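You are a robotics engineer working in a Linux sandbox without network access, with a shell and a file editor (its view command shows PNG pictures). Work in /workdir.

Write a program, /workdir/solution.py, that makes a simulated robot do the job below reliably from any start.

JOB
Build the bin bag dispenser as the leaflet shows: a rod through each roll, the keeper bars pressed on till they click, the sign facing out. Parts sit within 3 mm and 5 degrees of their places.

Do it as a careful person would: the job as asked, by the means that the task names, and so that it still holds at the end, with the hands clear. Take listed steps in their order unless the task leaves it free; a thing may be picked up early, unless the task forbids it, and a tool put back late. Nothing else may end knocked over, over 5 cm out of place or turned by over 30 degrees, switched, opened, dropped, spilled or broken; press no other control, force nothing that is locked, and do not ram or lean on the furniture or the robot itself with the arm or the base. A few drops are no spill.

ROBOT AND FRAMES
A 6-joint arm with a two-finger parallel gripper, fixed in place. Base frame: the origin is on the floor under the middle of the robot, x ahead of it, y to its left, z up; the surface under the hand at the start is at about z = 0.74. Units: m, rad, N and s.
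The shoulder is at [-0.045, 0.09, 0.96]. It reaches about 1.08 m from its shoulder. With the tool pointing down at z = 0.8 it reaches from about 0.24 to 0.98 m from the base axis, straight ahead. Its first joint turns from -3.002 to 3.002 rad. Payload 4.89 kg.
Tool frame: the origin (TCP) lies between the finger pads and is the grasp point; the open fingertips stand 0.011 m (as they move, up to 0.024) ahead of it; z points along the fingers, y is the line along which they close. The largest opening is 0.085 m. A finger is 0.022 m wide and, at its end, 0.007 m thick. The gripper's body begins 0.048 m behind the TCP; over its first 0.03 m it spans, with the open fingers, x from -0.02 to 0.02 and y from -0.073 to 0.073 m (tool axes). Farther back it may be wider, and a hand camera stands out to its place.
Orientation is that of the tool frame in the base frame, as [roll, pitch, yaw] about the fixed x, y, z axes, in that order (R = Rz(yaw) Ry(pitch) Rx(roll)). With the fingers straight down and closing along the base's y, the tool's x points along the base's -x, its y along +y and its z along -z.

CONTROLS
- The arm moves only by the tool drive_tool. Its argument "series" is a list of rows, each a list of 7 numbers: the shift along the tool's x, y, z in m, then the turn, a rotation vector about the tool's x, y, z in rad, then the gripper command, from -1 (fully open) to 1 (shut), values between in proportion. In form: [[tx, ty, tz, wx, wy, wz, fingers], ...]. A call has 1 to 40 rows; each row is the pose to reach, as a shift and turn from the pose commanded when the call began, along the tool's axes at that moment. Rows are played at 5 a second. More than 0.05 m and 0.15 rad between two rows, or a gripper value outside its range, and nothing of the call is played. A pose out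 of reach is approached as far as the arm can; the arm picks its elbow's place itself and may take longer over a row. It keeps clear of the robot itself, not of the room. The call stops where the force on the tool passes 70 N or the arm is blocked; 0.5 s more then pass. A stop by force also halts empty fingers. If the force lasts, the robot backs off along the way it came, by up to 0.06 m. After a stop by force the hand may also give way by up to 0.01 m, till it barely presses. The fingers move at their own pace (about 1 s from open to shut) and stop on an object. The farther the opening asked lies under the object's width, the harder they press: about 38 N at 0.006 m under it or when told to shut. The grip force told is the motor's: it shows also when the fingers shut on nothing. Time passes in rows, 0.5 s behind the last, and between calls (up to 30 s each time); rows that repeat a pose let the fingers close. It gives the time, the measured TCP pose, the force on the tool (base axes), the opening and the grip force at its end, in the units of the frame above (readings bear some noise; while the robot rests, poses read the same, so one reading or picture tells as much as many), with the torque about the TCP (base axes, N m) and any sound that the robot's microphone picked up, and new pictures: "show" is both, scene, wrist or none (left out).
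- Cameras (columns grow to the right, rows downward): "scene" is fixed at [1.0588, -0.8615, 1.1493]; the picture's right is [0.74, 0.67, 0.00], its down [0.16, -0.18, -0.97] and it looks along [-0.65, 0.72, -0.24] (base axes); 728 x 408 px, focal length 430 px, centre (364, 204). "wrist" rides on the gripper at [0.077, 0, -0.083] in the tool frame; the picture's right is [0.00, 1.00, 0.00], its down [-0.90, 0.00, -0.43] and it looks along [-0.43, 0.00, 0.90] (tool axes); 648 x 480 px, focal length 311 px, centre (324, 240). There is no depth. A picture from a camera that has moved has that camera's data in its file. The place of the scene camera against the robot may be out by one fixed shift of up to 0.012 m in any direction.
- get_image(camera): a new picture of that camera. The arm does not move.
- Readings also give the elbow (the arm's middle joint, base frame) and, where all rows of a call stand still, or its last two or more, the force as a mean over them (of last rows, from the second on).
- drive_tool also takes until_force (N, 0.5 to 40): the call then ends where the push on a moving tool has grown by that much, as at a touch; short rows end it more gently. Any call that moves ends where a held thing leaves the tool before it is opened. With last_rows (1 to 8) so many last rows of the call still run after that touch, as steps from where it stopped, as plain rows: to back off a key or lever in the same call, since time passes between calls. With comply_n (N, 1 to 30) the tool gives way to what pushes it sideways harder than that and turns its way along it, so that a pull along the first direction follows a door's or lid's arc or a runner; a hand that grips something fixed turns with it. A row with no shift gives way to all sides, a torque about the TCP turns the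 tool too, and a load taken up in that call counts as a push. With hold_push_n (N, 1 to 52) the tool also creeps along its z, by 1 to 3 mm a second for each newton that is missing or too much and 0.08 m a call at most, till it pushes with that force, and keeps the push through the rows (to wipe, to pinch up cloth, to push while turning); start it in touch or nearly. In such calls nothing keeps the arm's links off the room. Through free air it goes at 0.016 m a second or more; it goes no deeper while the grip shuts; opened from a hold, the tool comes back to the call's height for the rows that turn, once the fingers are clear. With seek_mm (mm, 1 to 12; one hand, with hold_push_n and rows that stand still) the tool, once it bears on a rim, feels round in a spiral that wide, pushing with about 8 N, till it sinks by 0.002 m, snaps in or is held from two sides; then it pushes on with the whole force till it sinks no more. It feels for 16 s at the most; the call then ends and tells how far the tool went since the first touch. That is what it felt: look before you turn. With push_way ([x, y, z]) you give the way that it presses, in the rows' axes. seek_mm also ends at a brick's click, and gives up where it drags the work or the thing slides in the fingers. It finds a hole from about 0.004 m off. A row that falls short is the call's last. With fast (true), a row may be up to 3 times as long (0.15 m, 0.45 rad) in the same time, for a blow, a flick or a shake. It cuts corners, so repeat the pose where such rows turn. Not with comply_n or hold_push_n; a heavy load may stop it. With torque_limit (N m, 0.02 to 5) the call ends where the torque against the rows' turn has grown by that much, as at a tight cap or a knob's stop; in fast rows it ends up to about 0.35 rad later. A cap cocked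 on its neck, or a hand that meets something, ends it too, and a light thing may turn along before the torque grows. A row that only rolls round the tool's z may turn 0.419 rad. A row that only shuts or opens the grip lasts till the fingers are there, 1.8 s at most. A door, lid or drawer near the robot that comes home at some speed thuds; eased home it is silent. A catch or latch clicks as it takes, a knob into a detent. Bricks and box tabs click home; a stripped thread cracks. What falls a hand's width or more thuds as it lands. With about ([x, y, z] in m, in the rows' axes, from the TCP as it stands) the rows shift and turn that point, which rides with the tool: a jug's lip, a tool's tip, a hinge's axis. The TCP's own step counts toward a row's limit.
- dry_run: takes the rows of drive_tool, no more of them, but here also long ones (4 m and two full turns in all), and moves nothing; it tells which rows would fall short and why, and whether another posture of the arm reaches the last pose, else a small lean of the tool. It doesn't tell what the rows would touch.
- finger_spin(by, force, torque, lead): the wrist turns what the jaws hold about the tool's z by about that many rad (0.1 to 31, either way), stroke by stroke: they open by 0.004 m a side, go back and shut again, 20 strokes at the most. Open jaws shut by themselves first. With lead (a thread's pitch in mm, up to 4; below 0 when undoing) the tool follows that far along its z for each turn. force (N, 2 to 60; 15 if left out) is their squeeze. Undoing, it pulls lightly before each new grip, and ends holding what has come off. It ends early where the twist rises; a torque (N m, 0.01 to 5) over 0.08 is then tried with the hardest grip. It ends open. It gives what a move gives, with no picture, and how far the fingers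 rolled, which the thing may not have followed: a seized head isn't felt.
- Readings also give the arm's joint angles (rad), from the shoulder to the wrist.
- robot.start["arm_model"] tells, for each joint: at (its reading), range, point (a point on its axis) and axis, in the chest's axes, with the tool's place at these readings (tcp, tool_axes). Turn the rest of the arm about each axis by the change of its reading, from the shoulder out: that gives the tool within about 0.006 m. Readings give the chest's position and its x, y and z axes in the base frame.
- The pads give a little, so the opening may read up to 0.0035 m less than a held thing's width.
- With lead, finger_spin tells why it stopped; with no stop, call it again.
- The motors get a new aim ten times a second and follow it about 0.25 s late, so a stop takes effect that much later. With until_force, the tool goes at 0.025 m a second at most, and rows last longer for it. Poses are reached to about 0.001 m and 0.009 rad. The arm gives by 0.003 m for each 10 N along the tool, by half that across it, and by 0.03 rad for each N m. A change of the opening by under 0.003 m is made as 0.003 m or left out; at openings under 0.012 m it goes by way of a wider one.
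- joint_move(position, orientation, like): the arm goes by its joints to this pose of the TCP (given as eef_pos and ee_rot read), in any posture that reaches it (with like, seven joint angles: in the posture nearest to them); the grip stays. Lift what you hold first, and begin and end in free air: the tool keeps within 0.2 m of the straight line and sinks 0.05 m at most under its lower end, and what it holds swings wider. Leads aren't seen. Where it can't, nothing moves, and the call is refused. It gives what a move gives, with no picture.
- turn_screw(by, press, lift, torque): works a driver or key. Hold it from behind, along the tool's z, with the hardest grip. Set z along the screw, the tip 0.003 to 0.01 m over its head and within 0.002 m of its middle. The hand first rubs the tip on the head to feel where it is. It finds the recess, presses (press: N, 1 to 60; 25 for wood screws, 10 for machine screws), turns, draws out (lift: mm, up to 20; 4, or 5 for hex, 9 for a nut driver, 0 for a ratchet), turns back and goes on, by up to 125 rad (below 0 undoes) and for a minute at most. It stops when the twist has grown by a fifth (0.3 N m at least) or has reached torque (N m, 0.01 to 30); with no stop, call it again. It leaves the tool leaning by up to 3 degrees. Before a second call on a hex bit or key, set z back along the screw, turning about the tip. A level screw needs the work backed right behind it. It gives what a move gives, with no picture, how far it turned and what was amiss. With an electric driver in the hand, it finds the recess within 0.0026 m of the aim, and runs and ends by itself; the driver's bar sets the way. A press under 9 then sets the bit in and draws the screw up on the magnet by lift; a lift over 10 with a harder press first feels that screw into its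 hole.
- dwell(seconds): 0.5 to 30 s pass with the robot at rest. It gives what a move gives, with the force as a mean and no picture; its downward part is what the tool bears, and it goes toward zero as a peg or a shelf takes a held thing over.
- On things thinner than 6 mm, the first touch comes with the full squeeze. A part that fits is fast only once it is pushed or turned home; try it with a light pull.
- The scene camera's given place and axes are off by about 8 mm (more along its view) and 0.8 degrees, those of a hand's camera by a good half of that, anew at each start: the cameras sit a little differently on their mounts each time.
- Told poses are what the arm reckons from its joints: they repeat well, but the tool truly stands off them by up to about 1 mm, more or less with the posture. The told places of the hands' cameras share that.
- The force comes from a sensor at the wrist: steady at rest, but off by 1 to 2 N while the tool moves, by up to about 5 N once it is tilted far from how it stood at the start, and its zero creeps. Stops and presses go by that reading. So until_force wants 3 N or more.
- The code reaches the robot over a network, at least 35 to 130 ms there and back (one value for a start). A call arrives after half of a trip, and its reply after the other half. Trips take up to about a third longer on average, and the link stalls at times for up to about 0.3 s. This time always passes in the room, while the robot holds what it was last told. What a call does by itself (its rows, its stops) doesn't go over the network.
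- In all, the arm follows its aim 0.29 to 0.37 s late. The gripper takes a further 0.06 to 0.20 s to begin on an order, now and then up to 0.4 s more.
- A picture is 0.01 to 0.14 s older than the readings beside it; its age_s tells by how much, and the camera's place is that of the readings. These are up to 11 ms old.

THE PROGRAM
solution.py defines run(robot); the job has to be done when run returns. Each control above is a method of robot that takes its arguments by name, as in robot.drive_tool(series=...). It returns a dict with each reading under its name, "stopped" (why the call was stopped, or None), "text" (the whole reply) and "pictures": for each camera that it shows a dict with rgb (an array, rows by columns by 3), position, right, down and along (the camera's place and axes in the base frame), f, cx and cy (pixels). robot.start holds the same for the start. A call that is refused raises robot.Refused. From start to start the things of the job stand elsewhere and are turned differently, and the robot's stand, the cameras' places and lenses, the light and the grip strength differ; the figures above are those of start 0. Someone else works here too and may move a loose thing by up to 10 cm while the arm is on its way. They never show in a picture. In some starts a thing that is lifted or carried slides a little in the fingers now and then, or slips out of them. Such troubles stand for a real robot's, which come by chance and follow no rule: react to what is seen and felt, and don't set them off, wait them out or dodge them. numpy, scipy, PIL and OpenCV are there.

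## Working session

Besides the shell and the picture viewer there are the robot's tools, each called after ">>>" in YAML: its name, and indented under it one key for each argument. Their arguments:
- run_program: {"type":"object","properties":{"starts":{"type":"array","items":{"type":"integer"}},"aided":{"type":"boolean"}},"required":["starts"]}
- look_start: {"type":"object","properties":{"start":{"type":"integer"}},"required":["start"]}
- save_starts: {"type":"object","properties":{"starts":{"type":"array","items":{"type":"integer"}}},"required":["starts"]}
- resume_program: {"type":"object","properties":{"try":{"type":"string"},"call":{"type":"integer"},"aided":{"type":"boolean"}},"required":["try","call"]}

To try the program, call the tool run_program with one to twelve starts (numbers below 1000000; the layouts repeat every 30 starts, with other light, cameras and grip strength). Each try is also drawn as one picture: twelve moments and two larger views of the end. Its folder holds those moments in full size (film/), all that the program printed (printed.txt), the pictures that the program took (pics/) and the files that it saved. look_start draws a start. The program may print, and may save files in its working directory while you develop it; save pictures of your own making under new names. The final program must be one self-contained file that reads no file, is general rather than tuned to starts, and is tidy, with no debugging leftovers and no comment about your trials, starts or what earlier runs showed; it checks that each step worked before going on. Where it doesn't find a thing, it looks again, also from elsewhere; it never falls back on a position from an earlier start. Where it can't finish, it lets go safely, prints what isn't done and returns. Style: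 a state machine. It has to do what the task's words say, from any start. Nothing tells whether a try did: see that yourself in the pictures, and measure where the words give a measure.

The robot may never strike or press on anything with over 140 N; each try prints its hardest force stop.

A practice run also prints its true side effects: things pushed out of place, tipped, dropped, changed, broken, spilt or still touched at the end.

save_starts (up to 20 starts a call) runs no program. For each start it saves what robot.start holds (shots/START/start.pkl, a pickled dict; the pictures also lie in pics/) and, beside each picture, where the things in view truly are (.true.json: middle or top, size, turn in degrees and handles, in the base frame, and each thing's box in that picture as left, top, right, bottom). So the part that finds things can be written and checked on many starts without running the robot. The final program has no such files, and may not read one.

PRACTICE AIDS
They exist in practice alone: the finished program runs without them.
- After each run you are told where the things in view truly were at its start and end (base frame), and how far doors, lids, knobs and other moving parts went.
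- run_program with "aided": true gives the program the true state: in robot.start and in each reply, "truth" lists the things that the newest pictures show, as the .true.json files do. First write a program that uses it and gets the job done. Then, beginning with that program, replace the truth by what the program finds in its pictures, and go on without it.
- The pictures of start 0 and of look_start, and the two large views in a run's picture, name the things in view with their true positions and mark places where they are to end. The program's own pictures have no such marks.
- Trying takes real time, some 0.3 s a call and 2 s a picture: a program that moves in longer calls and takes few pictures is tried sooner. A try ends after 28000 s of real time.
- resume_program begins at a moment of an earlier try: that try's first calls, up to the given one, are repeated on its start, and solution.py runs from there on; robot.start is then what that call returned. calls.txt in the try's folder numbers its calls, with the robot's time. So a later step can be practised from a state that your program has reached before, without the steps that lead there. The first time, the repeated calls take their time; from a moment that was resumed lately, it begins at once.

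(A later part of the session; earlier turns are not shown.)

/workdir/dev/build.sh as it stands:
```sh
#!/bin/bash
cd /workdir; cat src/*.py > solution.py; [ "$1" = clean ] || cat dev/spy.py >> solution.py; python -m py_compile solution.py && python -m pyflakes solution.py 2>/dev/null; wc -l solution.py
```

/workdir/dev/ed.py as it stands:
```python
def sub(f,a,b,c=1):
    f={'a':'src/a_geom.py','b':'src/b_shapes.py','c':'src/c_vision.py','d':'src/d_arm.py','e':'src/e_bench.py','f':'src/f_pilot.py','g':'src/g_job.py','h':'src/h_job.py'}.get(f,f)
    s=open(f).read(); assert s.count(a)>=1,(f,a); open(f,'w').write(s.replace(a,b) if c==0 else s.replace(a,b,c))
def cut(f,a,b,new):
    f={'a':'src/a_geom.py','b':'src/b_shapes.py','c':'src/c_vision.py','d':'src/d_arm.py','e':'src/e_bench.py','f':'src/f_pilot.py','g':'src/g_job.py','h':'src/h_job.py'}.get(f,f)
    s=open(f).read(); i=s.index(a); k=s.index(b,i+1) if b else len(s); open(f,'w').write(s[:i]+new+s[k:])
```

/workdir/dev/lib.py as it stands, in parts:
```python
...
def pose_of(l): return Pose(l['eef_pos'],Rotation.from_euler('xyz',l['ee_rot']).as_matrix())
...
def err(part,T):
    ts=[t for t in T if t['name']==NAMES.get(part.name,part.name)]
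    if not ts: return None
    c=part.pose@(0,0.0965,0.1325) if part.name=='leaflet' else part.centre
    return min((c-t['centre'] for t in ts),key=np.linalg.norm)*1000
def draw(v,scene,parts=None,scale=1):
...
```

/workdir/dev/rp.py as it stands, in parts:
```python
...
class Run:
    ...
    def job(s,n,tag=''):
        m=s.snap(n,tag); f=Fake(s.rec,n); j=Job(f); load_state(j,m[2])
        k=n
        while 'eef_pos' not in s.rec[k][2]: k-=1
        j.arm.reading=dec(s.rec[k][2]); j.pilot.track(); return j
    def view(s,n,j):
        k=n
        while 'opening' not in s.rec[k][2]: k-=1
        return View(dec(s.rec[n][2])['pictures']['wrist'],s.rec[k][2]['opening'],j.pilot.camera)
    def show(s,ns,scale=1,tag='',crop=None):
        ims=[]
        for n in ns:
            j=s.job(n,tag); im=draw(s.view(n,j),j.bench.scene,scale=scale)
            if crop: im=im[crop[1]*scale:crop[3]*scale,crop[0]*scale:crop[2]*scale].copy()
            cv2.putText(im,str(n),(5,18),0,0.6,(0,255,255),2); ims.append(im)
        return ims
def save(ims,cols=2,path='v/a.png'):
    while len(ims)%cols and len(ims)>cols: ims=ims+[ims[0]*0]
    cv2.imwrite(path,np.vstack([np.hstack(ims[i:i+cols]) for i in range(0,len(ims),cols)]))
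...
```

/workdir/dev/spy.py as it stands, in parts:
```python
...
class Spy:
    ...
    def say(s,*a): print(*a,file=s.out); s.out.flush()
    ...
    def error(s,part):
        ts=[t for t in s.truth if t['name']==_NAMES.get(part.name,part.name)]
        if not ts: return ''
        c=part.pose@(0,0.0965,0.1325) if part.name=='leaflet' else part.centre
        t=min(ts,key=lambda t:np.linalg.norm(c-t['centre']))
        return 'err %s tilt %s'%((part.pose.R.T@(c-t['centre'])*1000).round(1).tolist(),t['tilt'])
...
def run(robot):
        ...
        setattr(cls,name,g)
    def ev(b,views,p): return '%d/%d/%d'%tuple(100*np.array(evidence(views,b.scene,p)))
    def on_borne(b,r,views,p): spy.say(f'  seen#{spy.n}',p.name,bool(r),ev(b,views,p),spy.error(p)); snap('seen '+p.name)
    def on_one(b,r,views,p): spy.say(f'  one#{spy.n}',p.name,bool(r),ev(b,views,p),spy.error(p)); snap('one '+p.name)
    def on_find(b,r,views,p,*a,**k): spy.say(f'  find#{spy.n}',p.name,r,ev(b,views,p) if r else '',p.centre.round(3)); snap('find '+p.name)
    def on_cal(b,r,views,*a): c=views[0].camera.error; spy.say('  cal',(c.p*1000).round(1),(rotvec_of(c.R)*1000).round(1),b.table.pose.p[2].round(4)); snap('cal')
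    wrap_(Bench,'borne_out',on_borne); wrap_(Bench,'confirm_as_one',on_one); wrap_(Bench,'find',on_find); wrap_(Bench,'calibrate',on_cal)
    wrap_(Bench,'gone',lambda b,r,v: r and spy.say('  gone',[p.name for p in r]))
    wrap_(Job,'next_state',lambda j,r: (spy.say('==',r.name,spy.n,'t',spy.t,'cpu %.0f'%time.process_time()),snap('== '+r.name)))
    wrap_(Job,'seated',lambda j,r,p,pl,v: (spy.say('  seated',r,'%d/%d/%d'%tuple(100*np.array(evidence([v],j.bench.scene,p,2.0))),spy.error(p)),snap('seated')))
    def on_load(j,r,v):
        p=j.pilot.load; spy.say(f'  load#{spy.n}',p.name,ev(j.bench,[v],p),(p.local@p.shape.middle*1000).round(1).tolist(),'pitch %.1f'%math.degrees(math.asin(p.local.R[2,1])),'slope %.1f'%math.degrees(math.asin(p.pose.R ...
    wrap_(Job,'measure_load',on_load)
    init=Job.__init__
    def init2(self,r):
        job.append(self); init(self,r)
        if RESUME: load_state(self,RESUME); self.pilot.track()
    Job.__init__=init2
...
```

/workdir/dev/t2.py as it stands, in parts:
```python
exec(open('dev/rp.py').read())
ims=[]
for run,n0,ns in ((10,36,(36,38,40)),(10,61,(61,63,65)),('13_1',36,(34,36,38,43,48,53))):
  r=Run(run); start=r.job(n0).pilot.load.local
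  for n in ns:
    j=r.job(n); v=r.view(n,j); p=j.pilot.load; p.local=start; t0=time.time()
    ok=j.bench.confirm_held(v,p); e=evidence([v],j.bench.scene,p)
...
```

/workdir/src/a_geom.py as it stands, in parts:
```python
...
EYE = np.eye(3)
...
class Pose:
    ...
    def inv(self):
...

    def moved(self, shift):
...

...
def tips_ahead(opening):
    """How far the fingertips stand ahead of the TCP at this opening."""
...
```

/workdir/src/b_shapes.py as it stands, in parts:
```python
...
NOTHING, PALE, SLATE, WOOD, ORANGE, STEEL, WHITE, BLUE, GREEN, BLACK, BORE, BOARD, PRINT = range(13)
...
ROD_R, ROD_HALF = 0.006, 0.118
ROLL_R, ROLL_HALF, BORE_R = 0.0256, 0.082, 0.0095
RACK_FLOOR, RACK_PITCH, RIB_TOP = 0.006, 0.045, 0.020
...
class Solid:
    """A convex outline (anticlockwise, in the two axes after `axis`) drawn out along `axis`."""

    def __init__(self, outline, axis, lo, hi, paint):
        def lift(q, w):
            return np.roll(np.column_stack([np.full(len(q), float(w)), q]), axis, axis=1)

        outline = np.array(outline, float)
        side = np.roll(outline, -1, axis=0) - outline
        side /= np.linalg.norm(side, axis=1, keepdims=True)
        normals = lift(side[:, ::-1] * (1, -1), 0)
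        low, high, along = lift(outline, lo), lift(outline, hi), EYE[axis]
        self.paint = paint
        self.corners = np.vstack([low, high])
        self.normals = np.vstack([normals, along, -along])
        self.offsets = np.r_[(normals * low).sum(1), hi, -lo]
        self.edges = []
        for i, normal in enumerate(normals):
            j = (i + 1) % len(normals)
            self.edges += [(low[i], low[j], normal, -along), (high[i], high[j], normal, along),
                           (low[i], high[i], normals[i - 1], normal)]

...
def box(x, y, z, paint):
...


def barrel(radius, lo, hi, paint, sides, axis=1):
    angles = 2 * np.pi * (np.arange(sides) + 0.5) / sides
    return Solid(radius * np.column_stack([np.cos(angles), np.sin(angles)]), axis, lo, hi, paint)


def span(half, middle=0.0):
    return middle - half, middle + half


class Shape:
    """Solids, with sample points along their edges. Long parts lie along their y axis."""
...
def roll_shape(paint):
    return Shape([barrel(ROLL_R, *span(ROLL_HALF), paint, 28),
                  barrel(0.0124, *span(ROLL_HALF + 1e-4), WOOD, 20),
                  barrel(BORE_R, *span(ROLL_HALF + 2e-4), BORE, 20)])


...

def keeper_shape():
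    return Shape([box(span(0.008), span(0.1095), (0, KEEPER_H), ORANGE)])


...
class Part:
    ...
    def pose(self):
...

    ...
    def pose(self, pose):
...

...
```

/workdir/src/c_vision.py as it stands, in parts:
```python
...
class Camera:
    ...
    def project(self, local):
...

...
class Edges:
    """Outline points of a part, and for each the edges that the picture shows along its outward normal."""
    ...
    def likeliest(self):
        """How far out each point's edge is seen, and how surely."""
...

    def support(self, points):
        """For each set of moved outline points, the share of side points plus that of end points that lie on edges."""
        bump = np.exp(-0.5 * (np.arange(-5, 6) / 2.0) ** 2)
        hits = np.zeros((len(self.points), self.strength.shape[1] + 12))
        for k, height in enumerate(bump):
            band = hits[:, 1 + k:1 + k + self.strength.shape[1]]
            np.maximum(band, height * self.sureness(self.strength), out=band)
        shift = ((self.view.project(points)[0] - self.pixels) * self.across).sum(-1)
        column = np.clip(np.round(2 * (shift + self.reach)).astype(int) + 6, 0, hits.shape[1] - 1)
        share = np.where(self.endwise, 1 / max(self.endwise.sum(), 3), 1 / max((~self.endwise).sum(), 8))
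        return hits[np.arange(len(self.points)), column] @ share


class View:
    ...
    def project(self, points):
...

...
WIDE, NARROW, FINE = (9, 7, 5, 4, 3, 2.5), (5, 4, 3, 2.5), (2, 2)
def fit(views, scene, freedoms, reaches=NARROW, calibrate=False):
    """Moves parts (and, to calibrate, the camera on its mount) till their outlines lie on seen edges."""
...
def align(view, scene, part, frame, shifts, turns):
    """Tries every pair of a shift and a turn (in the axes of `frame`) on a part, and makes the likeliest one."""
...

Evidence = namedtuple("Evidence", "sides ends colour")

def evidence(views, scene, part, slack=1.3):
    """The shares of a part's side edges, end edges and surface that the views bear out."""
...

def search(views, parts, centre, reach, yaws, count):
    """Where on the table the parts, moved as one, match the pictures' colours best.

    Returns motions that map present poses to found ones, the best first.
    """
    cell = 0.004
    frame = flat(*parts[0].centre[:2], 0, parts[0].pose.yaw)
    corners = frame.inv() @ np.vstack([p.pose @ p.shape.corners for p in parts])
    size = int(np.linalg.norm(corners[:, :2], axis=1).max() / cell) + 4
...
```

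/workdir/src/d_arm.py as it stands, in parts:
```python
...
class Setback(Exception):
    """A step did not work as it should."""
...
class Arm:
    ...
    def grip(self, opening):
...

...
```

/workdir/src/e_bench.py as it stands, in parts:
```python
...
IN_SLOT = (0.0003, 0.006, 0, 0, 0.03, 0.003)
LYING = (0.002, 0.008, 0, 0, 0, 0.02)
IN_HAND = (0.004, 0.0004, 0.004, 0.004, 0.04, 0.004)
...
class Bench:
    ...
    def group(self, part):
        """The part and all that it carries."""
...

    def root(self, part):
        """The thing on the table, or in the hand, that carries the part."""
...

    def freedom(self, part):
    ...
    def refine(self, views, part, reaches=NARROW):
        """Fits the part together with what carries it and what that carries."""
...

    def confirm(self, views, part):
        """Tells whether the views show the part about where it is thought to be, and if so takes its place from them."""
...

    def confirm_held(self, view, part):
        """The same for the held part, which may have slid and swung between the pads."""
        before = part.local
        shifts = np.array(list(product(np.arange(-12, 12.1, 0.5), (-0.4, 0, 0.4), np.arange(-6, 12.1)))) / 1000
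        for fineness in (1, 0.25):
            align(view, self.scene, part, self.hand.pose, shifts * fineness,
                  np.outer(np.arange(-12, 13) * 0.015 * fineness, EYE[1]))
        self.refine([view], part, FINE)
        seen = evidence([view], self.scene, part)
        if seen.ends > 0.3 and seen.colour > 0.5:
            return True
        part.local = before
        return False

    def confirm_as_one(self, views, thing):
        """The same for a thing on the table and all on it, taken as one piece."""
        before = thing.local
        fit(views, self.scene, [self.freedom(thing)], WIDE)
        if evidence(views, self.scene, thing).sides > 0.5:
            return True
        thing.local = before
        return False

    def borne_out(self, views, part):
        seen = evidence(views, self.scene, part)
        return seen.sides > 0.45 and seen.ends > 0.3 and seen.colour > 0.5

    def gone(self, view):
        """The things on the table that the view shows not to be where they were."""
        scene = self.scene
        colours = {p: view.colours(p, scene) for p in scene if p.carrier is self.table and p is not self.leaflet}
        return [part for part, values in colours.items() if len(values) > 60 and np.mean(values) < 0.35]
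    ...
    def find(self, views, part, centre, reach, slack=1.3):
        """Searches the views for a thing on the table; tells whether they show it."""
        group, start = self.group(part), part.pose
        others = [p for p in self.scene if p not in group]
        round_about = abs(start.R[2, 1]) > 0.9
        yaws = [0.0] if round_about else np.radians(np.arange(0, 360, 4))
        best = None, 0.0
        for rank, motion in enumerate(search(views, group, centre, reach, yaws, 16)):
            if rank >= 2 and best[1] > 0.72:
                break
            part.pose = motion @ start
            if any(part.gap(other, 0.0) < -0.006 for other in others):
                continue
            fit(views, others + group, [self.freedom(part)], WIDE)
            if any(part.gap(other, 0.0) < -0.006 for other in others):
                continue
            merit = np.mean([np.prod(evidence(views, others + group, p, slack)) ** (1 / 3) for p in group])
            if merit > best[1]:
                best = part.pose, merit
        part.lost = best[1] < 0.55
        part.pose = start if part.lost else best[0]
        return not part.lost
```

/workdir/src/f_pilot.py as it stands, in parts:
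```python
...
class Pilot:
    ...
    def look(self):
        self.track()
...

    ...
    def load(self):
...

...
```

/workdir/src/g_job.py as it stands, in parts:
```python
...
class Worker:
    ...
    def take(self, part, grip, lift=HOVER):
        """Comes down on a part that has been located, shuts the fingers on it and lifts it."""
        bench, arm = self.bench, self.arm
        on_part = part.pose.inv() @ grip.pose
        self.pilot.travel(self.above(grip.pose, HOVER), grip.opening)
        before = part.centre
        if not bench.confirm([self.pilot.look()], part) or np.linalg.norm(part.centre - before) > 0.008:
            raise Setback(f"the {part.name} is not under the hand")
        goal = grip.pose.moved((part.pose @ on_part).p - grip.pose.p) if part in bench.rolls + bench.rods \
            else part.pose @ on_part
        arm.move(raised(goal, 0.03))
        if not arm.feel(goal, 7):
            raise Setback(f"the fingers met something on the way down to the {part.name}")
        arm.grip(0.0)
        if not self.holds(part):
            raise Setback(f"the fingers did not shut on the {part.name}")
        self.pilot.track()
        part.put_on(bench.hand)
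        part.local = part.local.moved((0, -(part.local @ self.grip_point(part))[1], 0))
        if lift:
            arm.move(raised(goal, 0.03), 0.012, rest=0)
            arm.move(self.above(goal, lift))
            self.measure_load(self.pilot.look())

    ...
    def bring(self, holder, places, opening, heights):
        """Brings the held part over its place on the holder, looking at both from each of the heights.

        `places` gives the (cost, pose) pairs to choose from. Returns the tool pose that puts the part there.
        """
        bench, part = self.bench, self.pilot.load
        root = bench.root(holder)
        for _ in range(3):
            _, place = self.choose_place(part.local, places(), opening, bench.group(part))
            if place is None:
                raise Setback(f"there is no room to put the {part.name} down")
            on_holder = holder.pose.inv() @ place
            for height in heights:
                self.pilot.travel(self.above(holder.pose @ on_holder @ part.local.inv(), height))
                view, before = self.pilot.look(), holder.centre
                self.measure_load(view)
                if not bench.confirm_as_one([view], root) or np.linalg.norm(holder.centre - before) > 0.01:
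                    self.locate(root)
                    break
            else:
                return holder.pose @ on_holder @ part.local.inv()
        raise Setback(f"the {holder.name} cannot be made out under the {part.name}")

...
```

View /workdir/v/a.png

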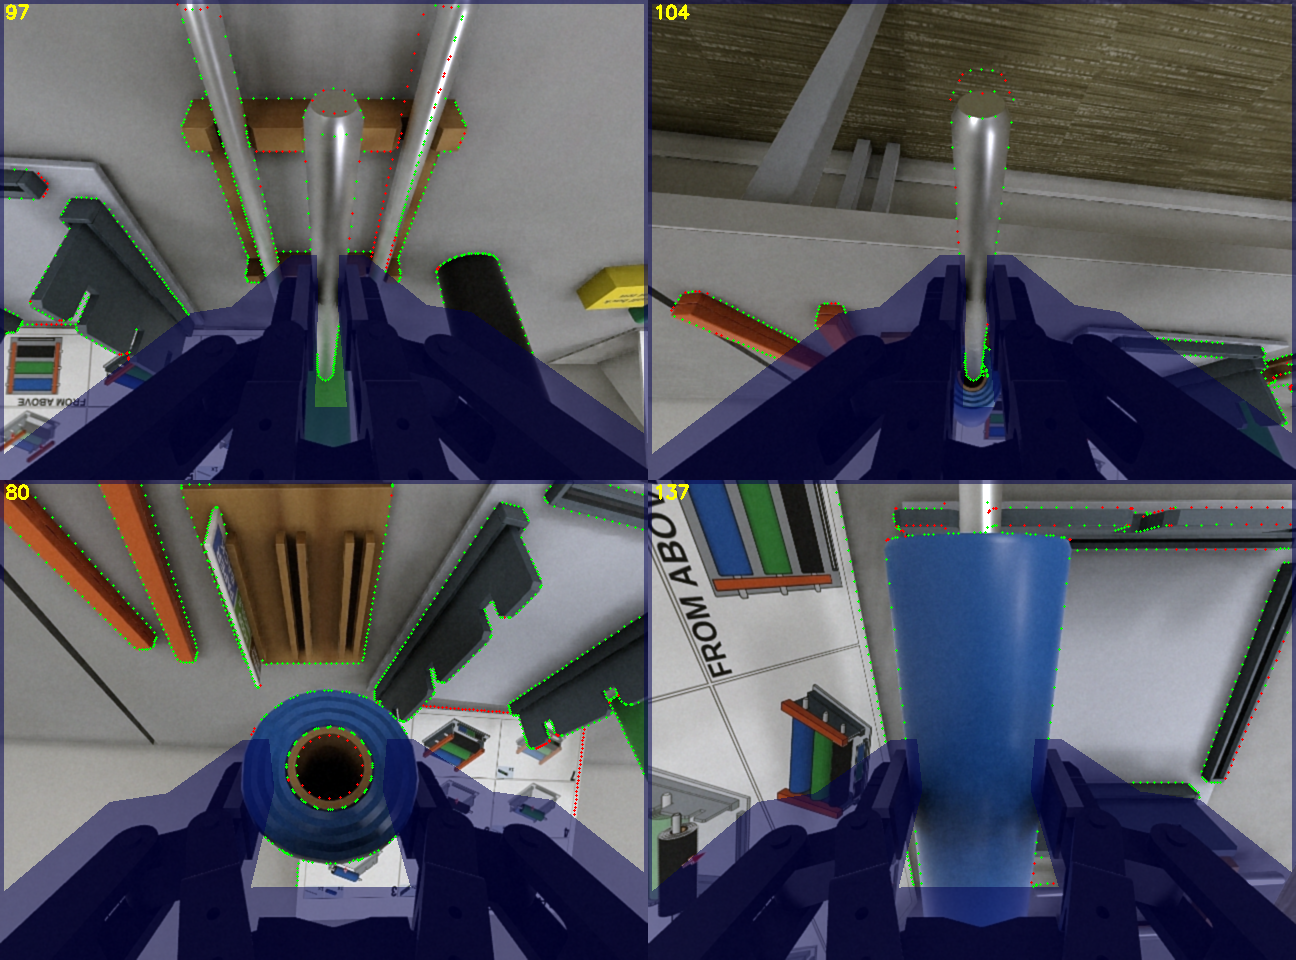

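```bash
cd /workdir; python - <<'E'
exec(open('dev/ed.py').read())
cut('b','    """A convex outline (anticlockwise','        self.paint = paint','''    """A convex outline (anticlockwise, in the two axes after `axis`) drawn out along `axis`, and scaled at its ends."""

    def __init__(self, outline, axis, lo, hi, paint, scales=(1, 1)):
        low, high = (np.roll(np.column_stack([np.full(len(outline), float(end)), np.multiply(outline, scale)]), axis, 1)
                     for end, scale in zip((lo, hi), scales))
        normals, along = np.cross(np.roll(low, -1, axis=0) - low, high - low), EYE[axis]
        normals /= np.linalg.norm(normals, axis=1, keepdims=True)
''')
cut('b','def barrel(','def span','''def barrel(radius, lo, hi, paint, sides, axis=1, scales=(1, 1)):
    angles = 2 * np.pi * (np.arange(sides) + 0.5) / sides
    return Solid(radius * np.column_stack([np.cos(angles), np.sin(angles)]), axis, lo, hi, paint, scales)


def chamfered(radius, half, length, end_radius, paint, sides):
    scale = end_radius / radius
    return [barrel(radius, *span(half - length), paint, sides),
            barrel(radius, -half, length - half, paint, sides, scales=(scale, 1)),
            barrel(radius, half - length, half, paint, sides, scales=(1, scale))]


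''')
cut('b','    return Shape([barrel(ROLL_R','def keeper_shape','''    return Shape(chamfered(ROLL_R, ROLL_HALF, 0.001, ROLL_R - 0.001, paint, 28) +
                 [barrel(0.0124, *span(ROLL_HALF + 1e-4), WOOD, 20), barrel(BORE_R, *span(ROLL_HALF + 2e-4), BORE, 20)])


def rod_shape():
    return Shape(chamfered(ROD_R, ROD_HALF, 0.005, 0.0043, STEEL, 14))


''')
sub('b',"0.0256, 0.082, 0.0095","0.0256, 0.082, 0.0105")
E
cat > dev/t4.py <<'E'
exec(open('dev/rp.py').read())
ims=[]
r=Run('14_1')
for n in (97,102,104,78,80,133,135,137):
    j=r.job(n); v=r.view(n,j); p=j.pilot.load; p.local=r.job(97 if p.name=='rod' else n).pilot.load.local
    ok=j.bench.confirm_held(v,p); e=evidence([v],j.bench.scene,p)
    print(n,ok,np.round(e,2),(p.local@p.shape.middle*1000).round(1),'slope %.1f'%math.degrees(math.asin(p.pose.R[2,1])),(p.pose.R.T@err(p,r.rec[n][2]['truth'])).round(1))
    if n in (97,104): ims.append(draw(v,j.bench.scene,[p],5)[350:850,1450:1850])
    if n in (104,): ims.append(draw(v,j.bench.scene,[p],5)[1700:2200,1450:1850])
save(ims,3)
E
python dev/t4.py
```

```text
97 True [0.77 0.79 0.95] [-29.9   0.1  31.9] slope 0.0 [-0.5 -1.3  1.6]
102 True [0.84 1.   0.91] [-29.9  -0.   31.3] slope -0.2 [-0.3 -1.   2.1]
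104 True [0.88 1.   0.9 ] [-30.2   0.   32.1] slope -0.6 [-0.4 -0.6  2.4]
78 True [0.9  0.82 0.86] [-38.1   0.3  36.5] slope -87.9 [ 2.9 -1.5  1.6]
80 True [0.88 0.83 0.88] [-38.    0.3  37.4] slope -2.4 [-0.  -0.8  2.9]
133 True [0.97 0.64 0.94] [ 0.1 -0.2 11.8] slope -1.0 [-0.   0.1  0.9]
135 True [0.71 0.58 0.93] [ 0.6  1.2 11.7] slope 0.5 [-0.6 -0.3  0.5]
137 True [0.85 0.55 0.93] [ 0.5  0.8 11. ] slope 0.3 [ 0.  -0.2  1.2]
```

View /workdir/v/a.png

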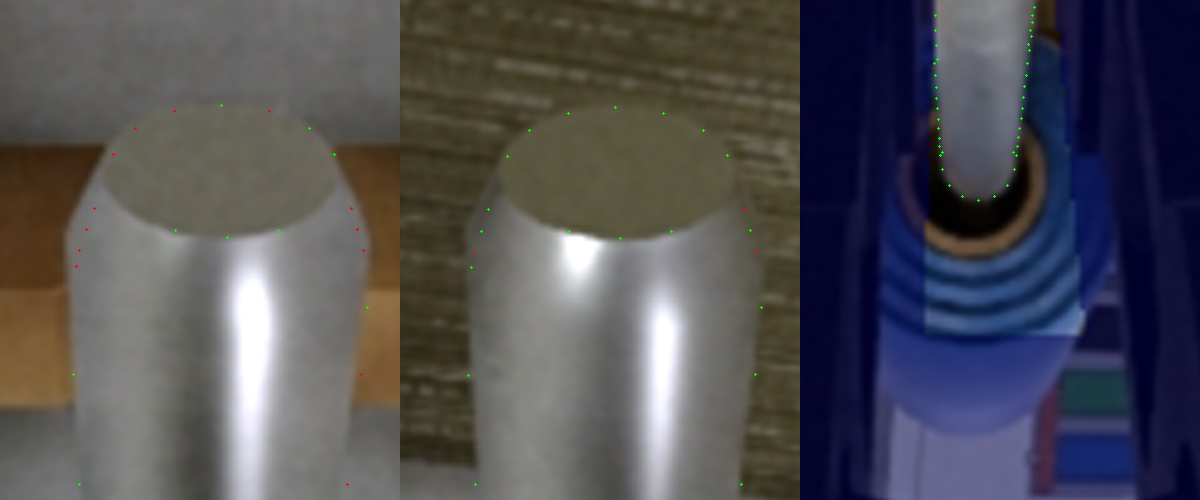

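```bash
cd /workdir; cat > dev/t5.py <<'E'
exec(open('dev/rp.py').read())
r=Run('14_1')
ns=[m[0] for m in r.models if m[1]=='load' and r.job(m[0],'load').pilot.load.name=='rod']
for L,R0 in ((0.003,0.0045),(0.003,0.0043),(0.002,0.0045),(0.004,0.0045),(0.003,0.0047)):
  sh=Shape(chamfered(ROD_R/math.cos(math.pi/14)**0.5,ROD_HALF,L,R0,STEEL,14)); out=[]
  for n in ns:
    j=r.job(n,'load'); v=r.view(n,j); p=j.pilot.load; p.shape=sh
    ok=j.bench.confirm_held(v,p); e=evidence([v],j.bench.scene,p,0.7)
    out.append([*e[:2],*(p.pose.R.T@err(p,r.rec[n][2]['truth']))*[1,1,np.sign(p.pose.R[2,2])]])
  print(L,R0,np.mean(out,0).round(2),np.std(out,0).round(2))
E
python dev/t5.py
```

```text
0.003 0.0045 [ 0.82  0.8  -0.19 -3.38  1.05] [0.06 0.17 0.28 2.89 0.42]
0.003 0.0043 [ 0.83  0.74 -0.19 -1.98  1.2 ] [0.04 0.09 0.28 1.99 0.28]
0.002 0.0045 [ 0.8   0.63 -0.19 -3.57  0.93] [0.05 0.08 0.3  4.   0.67]
0.004 0.0045 [ 0.76  0.84 -0.19 -3.61  1.34] [0.02 0.1  0.28 2.82 0.25]
0.003 0.0047 [ 0.85  0.9  -0.19 -2.05  0.71] [0.05 0.11 0.28 3.44 0.67]
```

```bash
cd /workdir; sed -i 's/^for L,R0 in .*/for L,R0 in ((0.003,0.0046),):/; s/^  print(L,R0.*/  print(ns); print(np.round(out,2))/' dev/t5.py; python dev/t5.py; dev/lg 14_1 172 215 | grep -v '^    \.' | cut -c1-130
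```

```text
[97, 102, 104, 181, 186, 188]
[[ 0.88  0.86 -0.46 -0.33  0.51]
 [ 0.75  0.67 -0.4  -7.32  1.19]
 [ 0.79  0.87 -0.5  -6.46  2.2 ]
 [ 0.9   0.94 -0.09 -0.31  0.62]
 [ 0.78  0.86  0.25 -5.99  0.75]
 [ 0.87  1.    0.06  0.01  0.75]]
  seen#173 rod rest True 66/73/86 err [-0.5, 0.9, 0.1] tilt 0
  seen#175 rod True 82/73/98 err [-0.6, -0.7, 0.1] tilt 90
  load#181 rod 89/47/99 [-31.8, 0.1, 36.4] pitch 30.1 slope -0.3 err [-0.2, -0.9, 1.1] tilt 90
  seen#183 plate rack True 87/100/82 err [0.2, 1.1, 0.1] tilt 0
  seen#183 green roll True 95/96/98 err [0.3, 0.3, -0.1] tilt 90
  load#186 rod 79/70/89 [-31.2, 0.1, 34.6] pitch 30.9 slope -0.8 err [0.2, -1.6, 2.4] tilt 90
  load#188 rod 89/50/91 [-32.3, 0.1, 36.2] pitch 30.5 slope -0.0 err [0.1, -0.6, 1.5] tilt 90
== CENTRE 195 t 380.3 cpu 80
  seen#197 plate rack True 86/100/84 err [-0.1, 0.5, 0.1] tilt 0
  seen#197 rod False 44/50/100 err [0.7, 2.6, 1.1] tilt 90
  seen#197 rod False 44/50/100 err [0.7, 2.3, 1.1] tilt 90
  seen#199 plate rack True 91/100/86 err [0.1, 0.6, 0.1] tilt 0
  seen#199 rod True 62/77/99 err [0.8, 2.7, 1.1] tilt 90
  seen#201 rod True 72/33/97 err [0.2, 4.1, 1.1] tilt 90
  seen#211 plate rack True 89/100/87 err [0.0, 1.0, 0.1] tilt 0
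  seen#211 rod True 72/61/97 err [1.3, 0.3, 1.1] tilt 90
== HANG 211 t 405.3 cpu 83
  seen#213 green roll True 92/76/98 err [-0.9, 0.4, 0.6] tilt 90
```

```bash
cd /workdir; python - <<'E'
exec(open('dev/ed.py').read())
sub('b',"chamfered(ROD_R, ROD_HALF, 0.005, 0.0043, STEEL, 14)","chamfered(ROD_R + 0.0001, ROD_HALF, 0.003, 0.0046, STEEL, 14)")
sub('c',"        shift = ((self.view.project(points)","        hits -= cv2.blur(hits, (25, 1))\n        shift = ((self.view.project(points)")
cut('c',"Evidence = namedtuple","def search",'''Evidence = namedtuple("Evidence", "sides ends colour count")


def evidence(views, scene, *parts, slack=1.3):
    """The shares of the parts' side edges, end edges and surface that the views bear out, and the edges' number."""
    hits, endwise, colours = [], [], []
    for view, part in product(views, parts):
        edges = Edges(view, part, scene, slack + 1.7)
        shift, trust = edges.likeliest()
        hits.append((trust > 0.2) & (np.abs(shift) < slack))
        endwise.append(edges.endwise)
        colours += view.colours(part, scene)
    hits, endwise = np.concatenate(hits), np.concatenate(endwise)
    return Evidence(hits[~endwise].sum() / max((~endwise).sum(), 8), hits[endwise].sum() / max(endwise.sum(), 3),
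                    sum(colours) / max(len(colours), 10), len(hits))


''')
sub('e',"np.prod(evidence(views, others + group, p, slack))","np.prod(evidence(views, others + group, p, slack=slack)[:3])")
cut('e',"    def confirm_held","    def borne_out",'''    def confirm_held(self, view, part):
        """The same for the held part, which may have slid and swung between the pads."""
        def refined():
            self.refine([view], part, FINE)
            seen = evidence([view], self.scene, part)
            return (seen.sides + seen.ends if seen.ends > 0.3 and seen.colour > 0.5 else 0.0), part.local

        before = part.local
        merit, local = refined()
        if merit < 1.7:
            part.local = before
            shifts = np.array(list(product(np.arange(-12, 12.1, 0.5), (-0.4, 0, 0.4), np.arange(-6, 12.1)))) / 1000
            for scale in (1, 0.25):
                align(view, self.scene, part, self.hand.pose, shifts * scale,
                      np.outer(np.arange(-12, 13) * 0.015 * scale, EYE[1]))
            merit, local = max((1.1 * merit, local), refined(), key=lambda result: result[0])
        part.local = local if merit else before
        return merit > 0

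    def confirm_as_one(self, view, thing):
        """The same for a thing on the table and all on it, taken as one piece."""
        before = thing.local
        for reaches in (NARROW, WIDE):
            fit([view], self.scene, [self.freedom(thing)], reaches)
            seen = evidence([view], self.scene, *self.group(thing))
            if seen.sides > 0.5 and seen.ends > 0.3:
                return True
            thing.local = before
        return False

''')
sub('e',"LYING = (0.002, 0.008, 0, 0, 0, 0.02)","LYING = (0.0005, 0.008, 0, 0, 0, 0.005)")
sub('g',"bench.confirm_as_one([view], root)","bench.confirm_as_one(view, root)")
cut('g',"        before = part.centre\n        if not bench.confirm([self.pilot.look()], part)","        goal = grip.pose.moved",'''        view, before = self.pilot.look(), part.centre
        in_sight = bench.confirm_as_one(view, bench.root(part))
        seen = evidence([view], bench.scene, part, slack=2.0)
        if not in_sight or seen.sides < 0.4 or seen.colour < 0.5 or np.linalg.norm(part.centre - before) > 0.008:
            raise Setback(f"the {part.name} is not under the hand")
''')
f='dev/spy.py'
sub(f,"np.array(evidence(views,b.scene,p)))","np.array(evidence(views,b.scene,p))[:3])")
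sub(f,"np.array(evidence([v],j.bench.scene,p,2.0)))","np.array(evidence([v],j.bench.scene,p,slack=2.0))[:3])")
sub(f,"def on_one(b,r,views,p): spy.say(f'  one#{spy.n}',p.name,bool(r),ev(b,views,p),","def on_one(b,r,v,p): spy.say(f'  one#{spy.n}',p.name,bool(r),np.round(evidence([v],b.scene,*b.group(p)),2).tolist(),")
sub('dev/t5.py',"evidence([v],j.bench.scene,p,0.7)","evidence([v],j.bench.scene,p)")
sub('dev/t5.py',"p.shape=sh","p.local=r.job(97 if n<150 else 181,'load').pilot.load.local")
E
python dev/t5.py; python dev/t2.py | head -12; dev/build.sh
```

```text
[97, 102, 104, 181, 186, 188]
[[ 0.95  0.86 -0.46 -0.29  0.48]
 [ 0.89  1.   -0.39  0.39  0.69]
 [ 0.88  1.   -0.49  0.36  1.29]
 [ 0.94  0.94 -0.09 -0.28  0.59]
 [ 0.9   1.    0.23  0.71  0.48]
 [ 0.87  1.    0.03  0.03  0.75]]
36 True [ 1.    0.85  0.81 70.  ] [-36.   -0.5  35.6] slope 0.3 0 [0.7 1.6 0.9] 0.1
38 True [ 0.98  0.86  0.88 70.  ] [-35.1  -0.   38.9] slope -2.6 3 [1.2 1.5 0.4] 0.1
40 True [ 1.    0.93  0.91 60.  ] [-35.   -0.7  38.5] slope -7.3 7 [1.5 1.7 0.7] 1.3
61 True [ 0.89  0.78  0.76 81.  ] [-36.   -0.6  36. ] slope -0.3 0 [1.6 1.5 1.3] 1.3
63 True [ 1.    0.87  0.92 68.  ] [-35.7  -0.5  36.4] slope 0.0 0 [ 1.4  1.4 -0.3] 0.1
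65 True [ 1.    0.85  0.96 57.  ] [-35.9  -0.3  35.7] slope 0.2 0 [0.9 1.  0.3] 0.1
34 True [ 1.    0.89  0.94 98.  ] [-33.7  -0.2  35.2] slope 0.3 0 [ 0.1  0.8 -0.2] 0.1
36 True [ 1.    0.86  0.92 67.  ] [-33.3  -0.1  35. ] slope -0.3 0 [-0.3  0.5  0. ] 0.1
38 True [ 0.12  0.82  0.93 34.  ] [-33.5  -0.1  34.9] slope 0.1 0 [0.3 0.4 0.2] 0.7
43 True [ 0.5   0.7   0.96 37.  ] [-33.5  -0.1  34.6] slope 3.6 3 [-0.5  1.   0. ] 0.7
48 True [ 0.12  0.76  0.94 34.  ] [-34.3  -0.1  32.8] slope 3.2 3 [-0.3  1.  -0.3] 0.7
53 True [ 0.25  0.79  0.94 35.  ] [-34.3  -0.1  32.9] slope 3.9 4 [0.1 0.8 0.5] 0.6
1737 solution.py
```

>>> run_program:
  starts: [1,5]
  aided: true

```text
start 1: the program ran to its end; ended at 389 s after 213 calls; force stops 0; side effects: none; picture: runs/015_start1/film.png
truly, at the start (base frame, m): dispenser base middle [0.573, 0.537, 0.752], turned -49.0 degrees; side plate middle [0.68, 0.407, 0.779], turned -37.0 degrees; side plate middle [0.716, 0.38, 0.779], turned -37.0 degrees; rod middle [0.314, 0.68, 0.76], turned -44.0 degrees; black bag roll middle [0.314, 0.803, 0.822], turned 112.0 degrees; rod middle [0.342, 0.652, 0.76], turned -44.0 degrees; green bag roll middle [0.468, 0.777, 0.822], turned 82.0 degrees; rod middle [0.371, 0.624, 0.76], turned -44.0 degrees; blue bag roll middle [0.211, 0.688, 0.822], turned -38.0 degrees; colour sign middle [0.753, 0.353, 0.764], turned -127.0 degrees; keeper bar middle [0.774, 0.286, 0.748], turned -45.0 degrees; keeper bar middle [0.811, 0.233, 0.748], turned -29.0 degrees; plate rack middle [0.716, 0.38, 0.75], turned -37.0 degrees
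truly, at the end (base frame, m): dispenser base middle [0.574, 0.538, 0.752], turned -49.0 degrees; side plate middle [0.644, 0.473, 0.781], turned -49.0 degrees; side plate middle [0.519, 0.615, 0.781], turned -49.0 degrees; rod middle [0.314, 0.68, 0.76], turned -44.0 degrees; black bag roll middle [0.314, 0.803, 0.822], turned 112.0 degrees; rod middle [0.637, 0.591, 0.796], turned 41.0 degrees; green bag roll middle [0.688, 0.379, 0.782], turned 144.0 degrees; rod middle [0.649, 0.33, 0.778], turned -36.0 degrees; blue bag roll middle [0.635, 0.592, 0.792], turned 41.0 degrees; colour sign middle [0.753, 0.353, 0.764], turned -126.0 degrees; keeper bar middle [0.774, 0.286, 0.748], turned -45.0 degrees; keeper bar middle [0.811, 0.233, 0.748], turned -29.0 degrees; plate rack middle [0.717, 0.38, 0.75], turned -36.0 degrees
Setback while trying to push the rod through the roll: the rod is not under the hand
done: ['side plate', 'blue roll', 'side plate']

start 5: the program ran to its end; ended at 209 s after 107 calls; force stops 0; side effects: bd rod1 is still touched; picture: runs/015_start5/film.png
truly, at the start (base frame, m): dispenser base middle [0.564, 0.43, 0.752], turned -43.0 degrees; side plate middle [0.668, 0.322, 0.779], turned -45.0 degrees; side plate middle [0.7, 0.29, 0.779], turned -45.0 degrees; rod middle [0.368, 0.63, 0.76], turned -33.0 degrees; black bag roll middle [0.254, 0.512, 0.822], turned -140.0 degrees; rod middle [0.402, 0.609, 0.76], turned -33.0 degrees; green bag roll middle [0.496, 0.802, 0.822], turned 87.0 degrees; rod middle [0.436, 0.587, 0.76], turned -33.0 degrees; blue bag roll middle [0.257, 0.698, 0.822], turned -73.0 degrees; colour sign middle [0.732, 0.258, 0.764], turned -135.0 degrees; keeper bar middle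 [0.781, 0.208, 0.748], turned -48.0 degrees; keeper bar middle [0.841, 0.124, 0.748], turned -75.0 degrees; slide clicker middle [0.124, 0.76, 0.749], turned -49.0 degrees; travel mouse middle [0.039, 0.81, 0.754], turned -40.0 degrees; notepad middle [0.219, 0.849, 0.75], turned -35.0 degrees; rod rest middle [0.403, 0.608, 0.751], turned 57.0 degrees
truly, at the end (base frame, m): dispenser base middle [0.564, 0.43, 0.752], turned -43.0 degrees; side plate middle [0.64, 0.372, 0.781], turned -44.0 degrees; side plate middle [0.502, 0.503, 0.781], turned -43.0 degrees; rod middle [0.368, 0.63, 0.76], turned -32.0 degrees; black bag roll middle [0.254, 0.512, 0.822], turned -140.0 degrees; rod middle [0.549, 0.172, 0.783], turned -64.0 degrees; green bag roll middle [0.496, 0.802, 0.822], turned 87.0 degrees; rod middle [0.435, 0.588, 0.76], turned -32.0 degrees; blue bag roll middle [0.691, 0.312, 0.782], turned -45.0 degrees; colour sign middle [0.732, 0.258, 0.764], turned -135.0 degrees; keeper bar middle [0.781, 0.208, 0.748], turned -48.0 degrees; keeper bar middle [0.841, 0.124, 0.748], turned -75.0 degrees; plate rack middle [0.7, 0.29, 0.75], turned -45.0 degrees
Setback while trying to thread a rod into the roll: the rod missed the bore
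done: ['side plate', 'side plate']
```

```bash
cd /workdir; dev/lg 15_1 207; ALL=1 dev/lg 15_5 91; python - <<'E'
exec(open('dev/rp.py').read())
save(Run('15_1').show([211,213])+Run('15_5').show([102,104]))
E
```

```text
== CENTRE 207 t 381.5 cpu 71
  seen#209 plate rack True 92/100/86 err [-0.4, 0.3, 0.3] tilt 0
  seen#209 rod False 42/80/98 err [2.1, 1.6, 0.8] tilt 90
  seen#209 rod False 44/80/99 err [2.1, 1.5, 0.8] tilt 90
  seen#211 plate rack True 94/100/87 err [-0.4, 0.7, 0.3] tilt 0
  seen#211 rod True 47/80/100 err [2.1, 1.7, 0.8] tilt 90
  one#213 plate rack True [0.59, 0.79, 0.92, 179.0] err [-1.2, -0.6, 0.3] tilt 0
!! the rod is not under the hand
    .92 t=183.0 4r  [0.3826, 0.5674, 0.8022] F[0.5, -0.6, -0.2] o=0.0215
    .93 t=185.3 8r 7 [0.3802, 0.5693, 0.7728] F[0.2, -0.6, 0.2] o=0.0215
    .94 t=186.9 1r  [0.3803, 0.5692, 0.7728] F[0.6, -1.0, 0.2] o=0.0115
    .95 t=188.2 3r  [0.3824, 0.5673, 0.8023] F[0.5, -0.6, -1.6] o=0.0115
    .96 t=189.7 4r  [0.3857, 0.566, 0.8321] F[0.3, -0.7, -1.4] o=0.0115
  load#97 rod 71/33/97 [-35.0, -1.1, 32.2] pitch 25.6 slope 4.1 err [1.5, 1.7, 2.5] tilt 90
    .98 t=196.0 22r  [0.7067, 0.3413, 1.0276] F[-0.8, 0.3, -0.4] o=0.0115
  seen#99 plate rack True 100/96/84 err [0.5, -0.9, 0.1] tilt 0
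  seen#99 blue roll True 100/100/84 err [1.3, -1.0, -0.1] tilt 90
    .100 t=201.1 19r  [0.4813, 0.1034, 0.7958] F[0.3, -0.3, -0.8] o=0.0115
    .101 t=202.4 3r  [0.4872, 0.1094, 0.7961] F[0.2, -0.5, -1.5] o=0.0115
  load#102 rod 53/66/76 [-31.1, -1.6, 32.0] pitch 24.2 slope 1.5 err [1.6, -2.1, 1.8] tilt 94
    .103 t=204.4 3r  [0.4923, 0.1157, 0.7978] F[0.4, -0.6, -1.1] o=0.0115
  load#104 rod 63/80/75 [-31.8, -1.5, 34.4] pitch 21.9 slope 2.3 err [1.5, -0.8, -0.5] tilt 96
    .105 t=206.5 3r  [0.494, 0.1163, 0.802] F[0.3, -0.4, -1.4] o=0.0115
    .106 t=209.0 9r 6 [0.5186, 0.1416, 0.8021] F[-0.6, -0.9, -1.1] o=0.0115
!! the rod missed the bore
```

View /workdir/v/a.png

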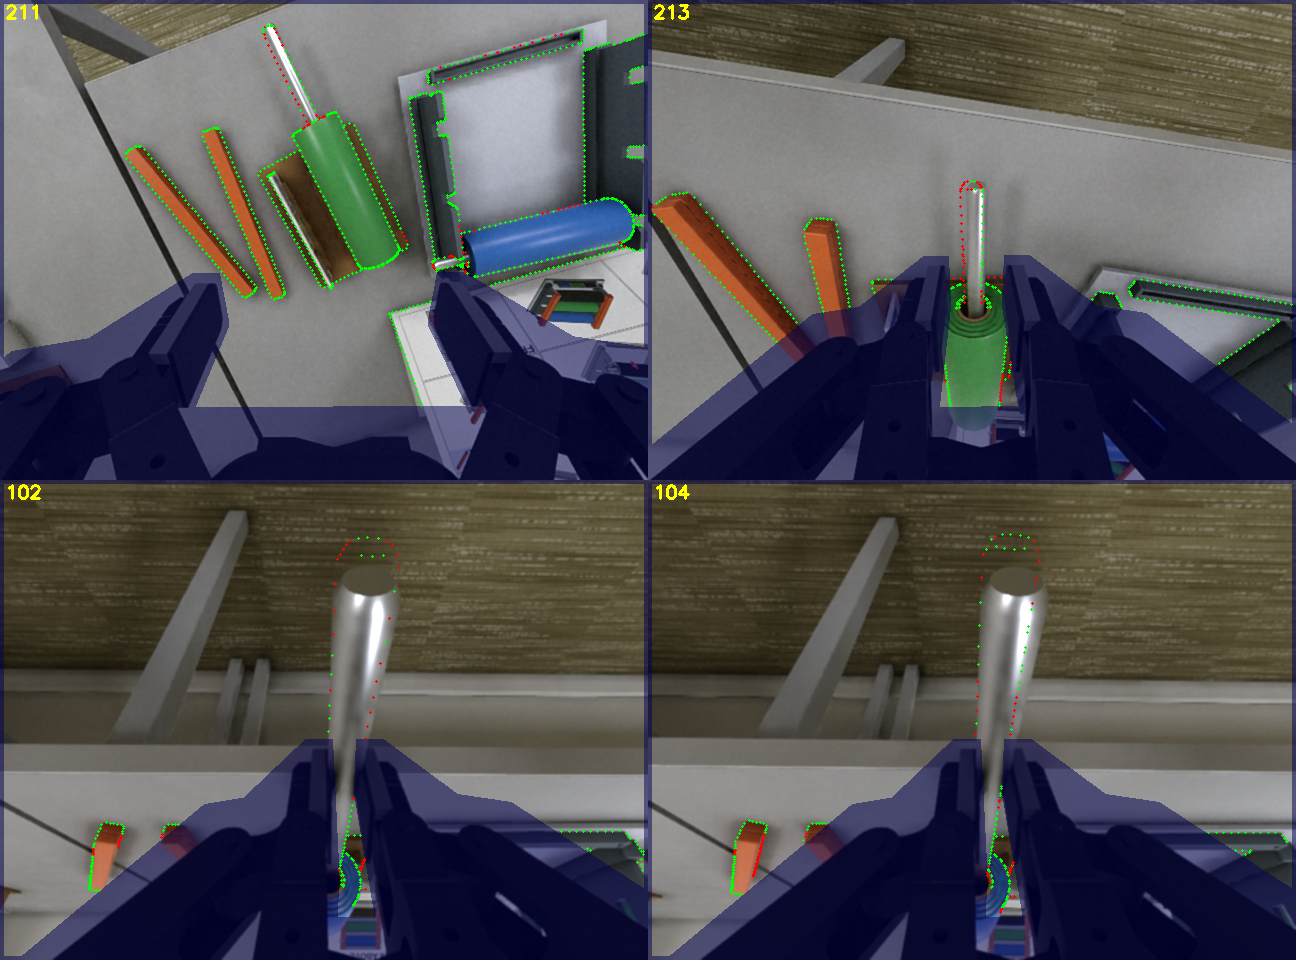

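```bash
cd /workdir; python - <<'E'
exec(open('dev/rp.py').read())
r=Run('15_5'); j=r.job(91); b=j.bench; rod=b.rods[1]
tool=pose_of(r.rec[94][2]); loc=tool.inv()@rod.pose; print(loc.p*1000)
j=r.job(97); v=r.view(97,j); p=j.pilot.load; a=draw(v,j.bench.scene,[p],2)[:,400:900]
p.local=loc.moved((0,-loc.p[1],0)); c=draw(v,j.bench.scene,[p],2)[:,400:900]; print(evidence([v],j.bench.scene,p), err(p,r.rec[97][2]['truth']))
j.bench.refine([v],p,FINE); print(evidence([v],j.bench.scene,p), err(p,r.rec[97][2]['truth']))
save([a,c])
E
```

```text
[-3.14178097e+01  9.29542642e-03  3.26714251e+01]
Evidence(sides=np.float64(0.4318181818181818), ends=np.float64(0.3333333333333333), colour=np.float32(0.9201247), count=53) [-0.50858615 -1.30156608  0.51178529]
Evidence(sides=np.float64(0.6363636363636364), ends=np.float64(0.3333333333333333), colour=np.float32(0.9255214), count=53) [ 0.23854924 -0.29762318  0.99874926]
```

View /workdir/v/a.png

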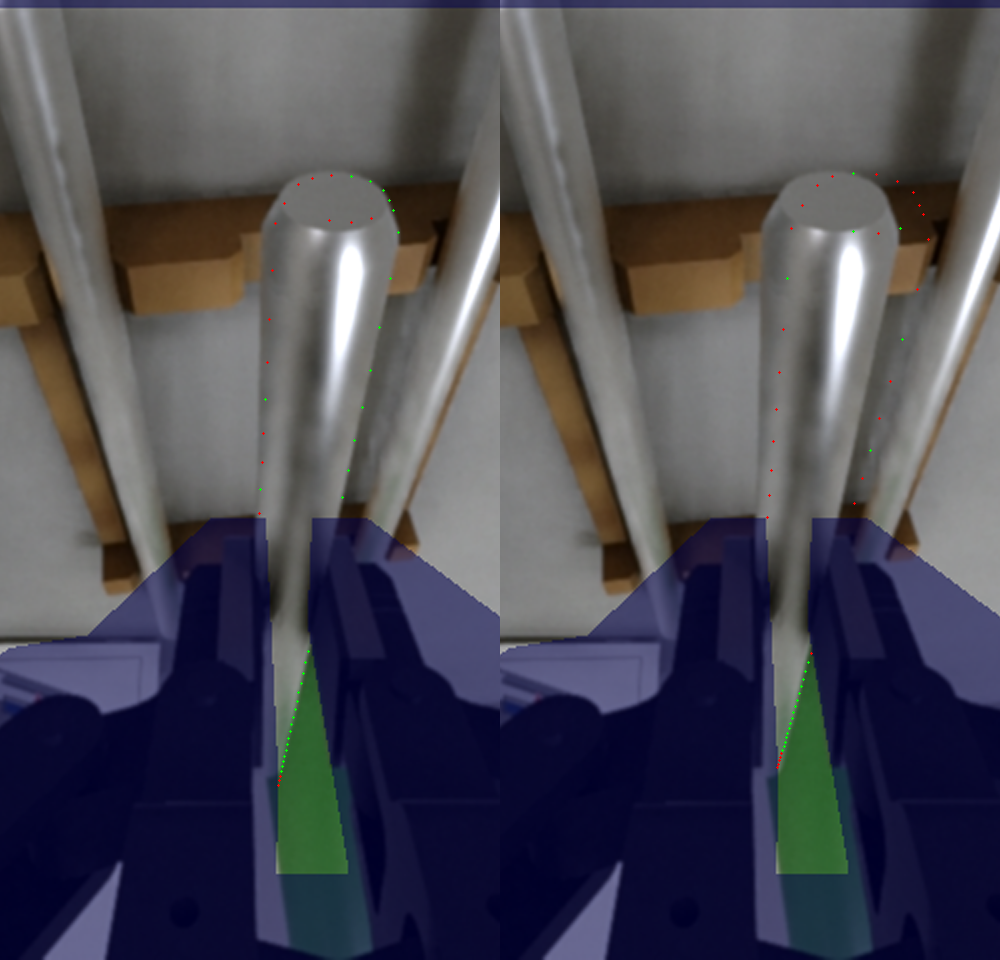

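```bash
cd /workdir; python - <<'E'
exec(open('dev/rp.py').read())
ims=[]
for run,n in (('15_5',4),('15_1',4)):
    r=Run(run); j=r.job(30); v=r.view(n,j); cam=j.pilot.camera; print(cam.f,cam.error.p,v.opening,tips_ahead(v.opening))
    im=np.clip((v.rgb[:,:,::-1].clip(0))**0.6*220,0,255).astype(np.uint8); S=4
    im=cv2.resize(im,None,fx=S,fy=S,interpolation=cv2.INTER_CUBIC); t=tips_ahead(v.opening); h=v.opening/2
    for s in (-1,1):
        for e in box(span(0.011),(s*h,s*(h+0.007)),(t-0.0375,t),1).edges:
            for q in cam.project((cam.mount@cam.error).inv()@np.linspace(e[0],e[1],8))[0]:
                cv2.circle(im,tuple(int(round((c+0.5)*S-0.5)) for c in q),1,(0,255,0),-1)
    ims.append(np.hstack([im[265*S:385*S,120*S:270*S],im[265*S:385*S,400*S:550*S]]))
save(ims,1)
E
```

```text
310.6 [-0.0084399   0.00385587  0.0035241 ] 0.0851 0.011139862935899567
310.6 [-0.00180133  0.00482793 -0.00423282] 0.0852 0.011098072520236077
```

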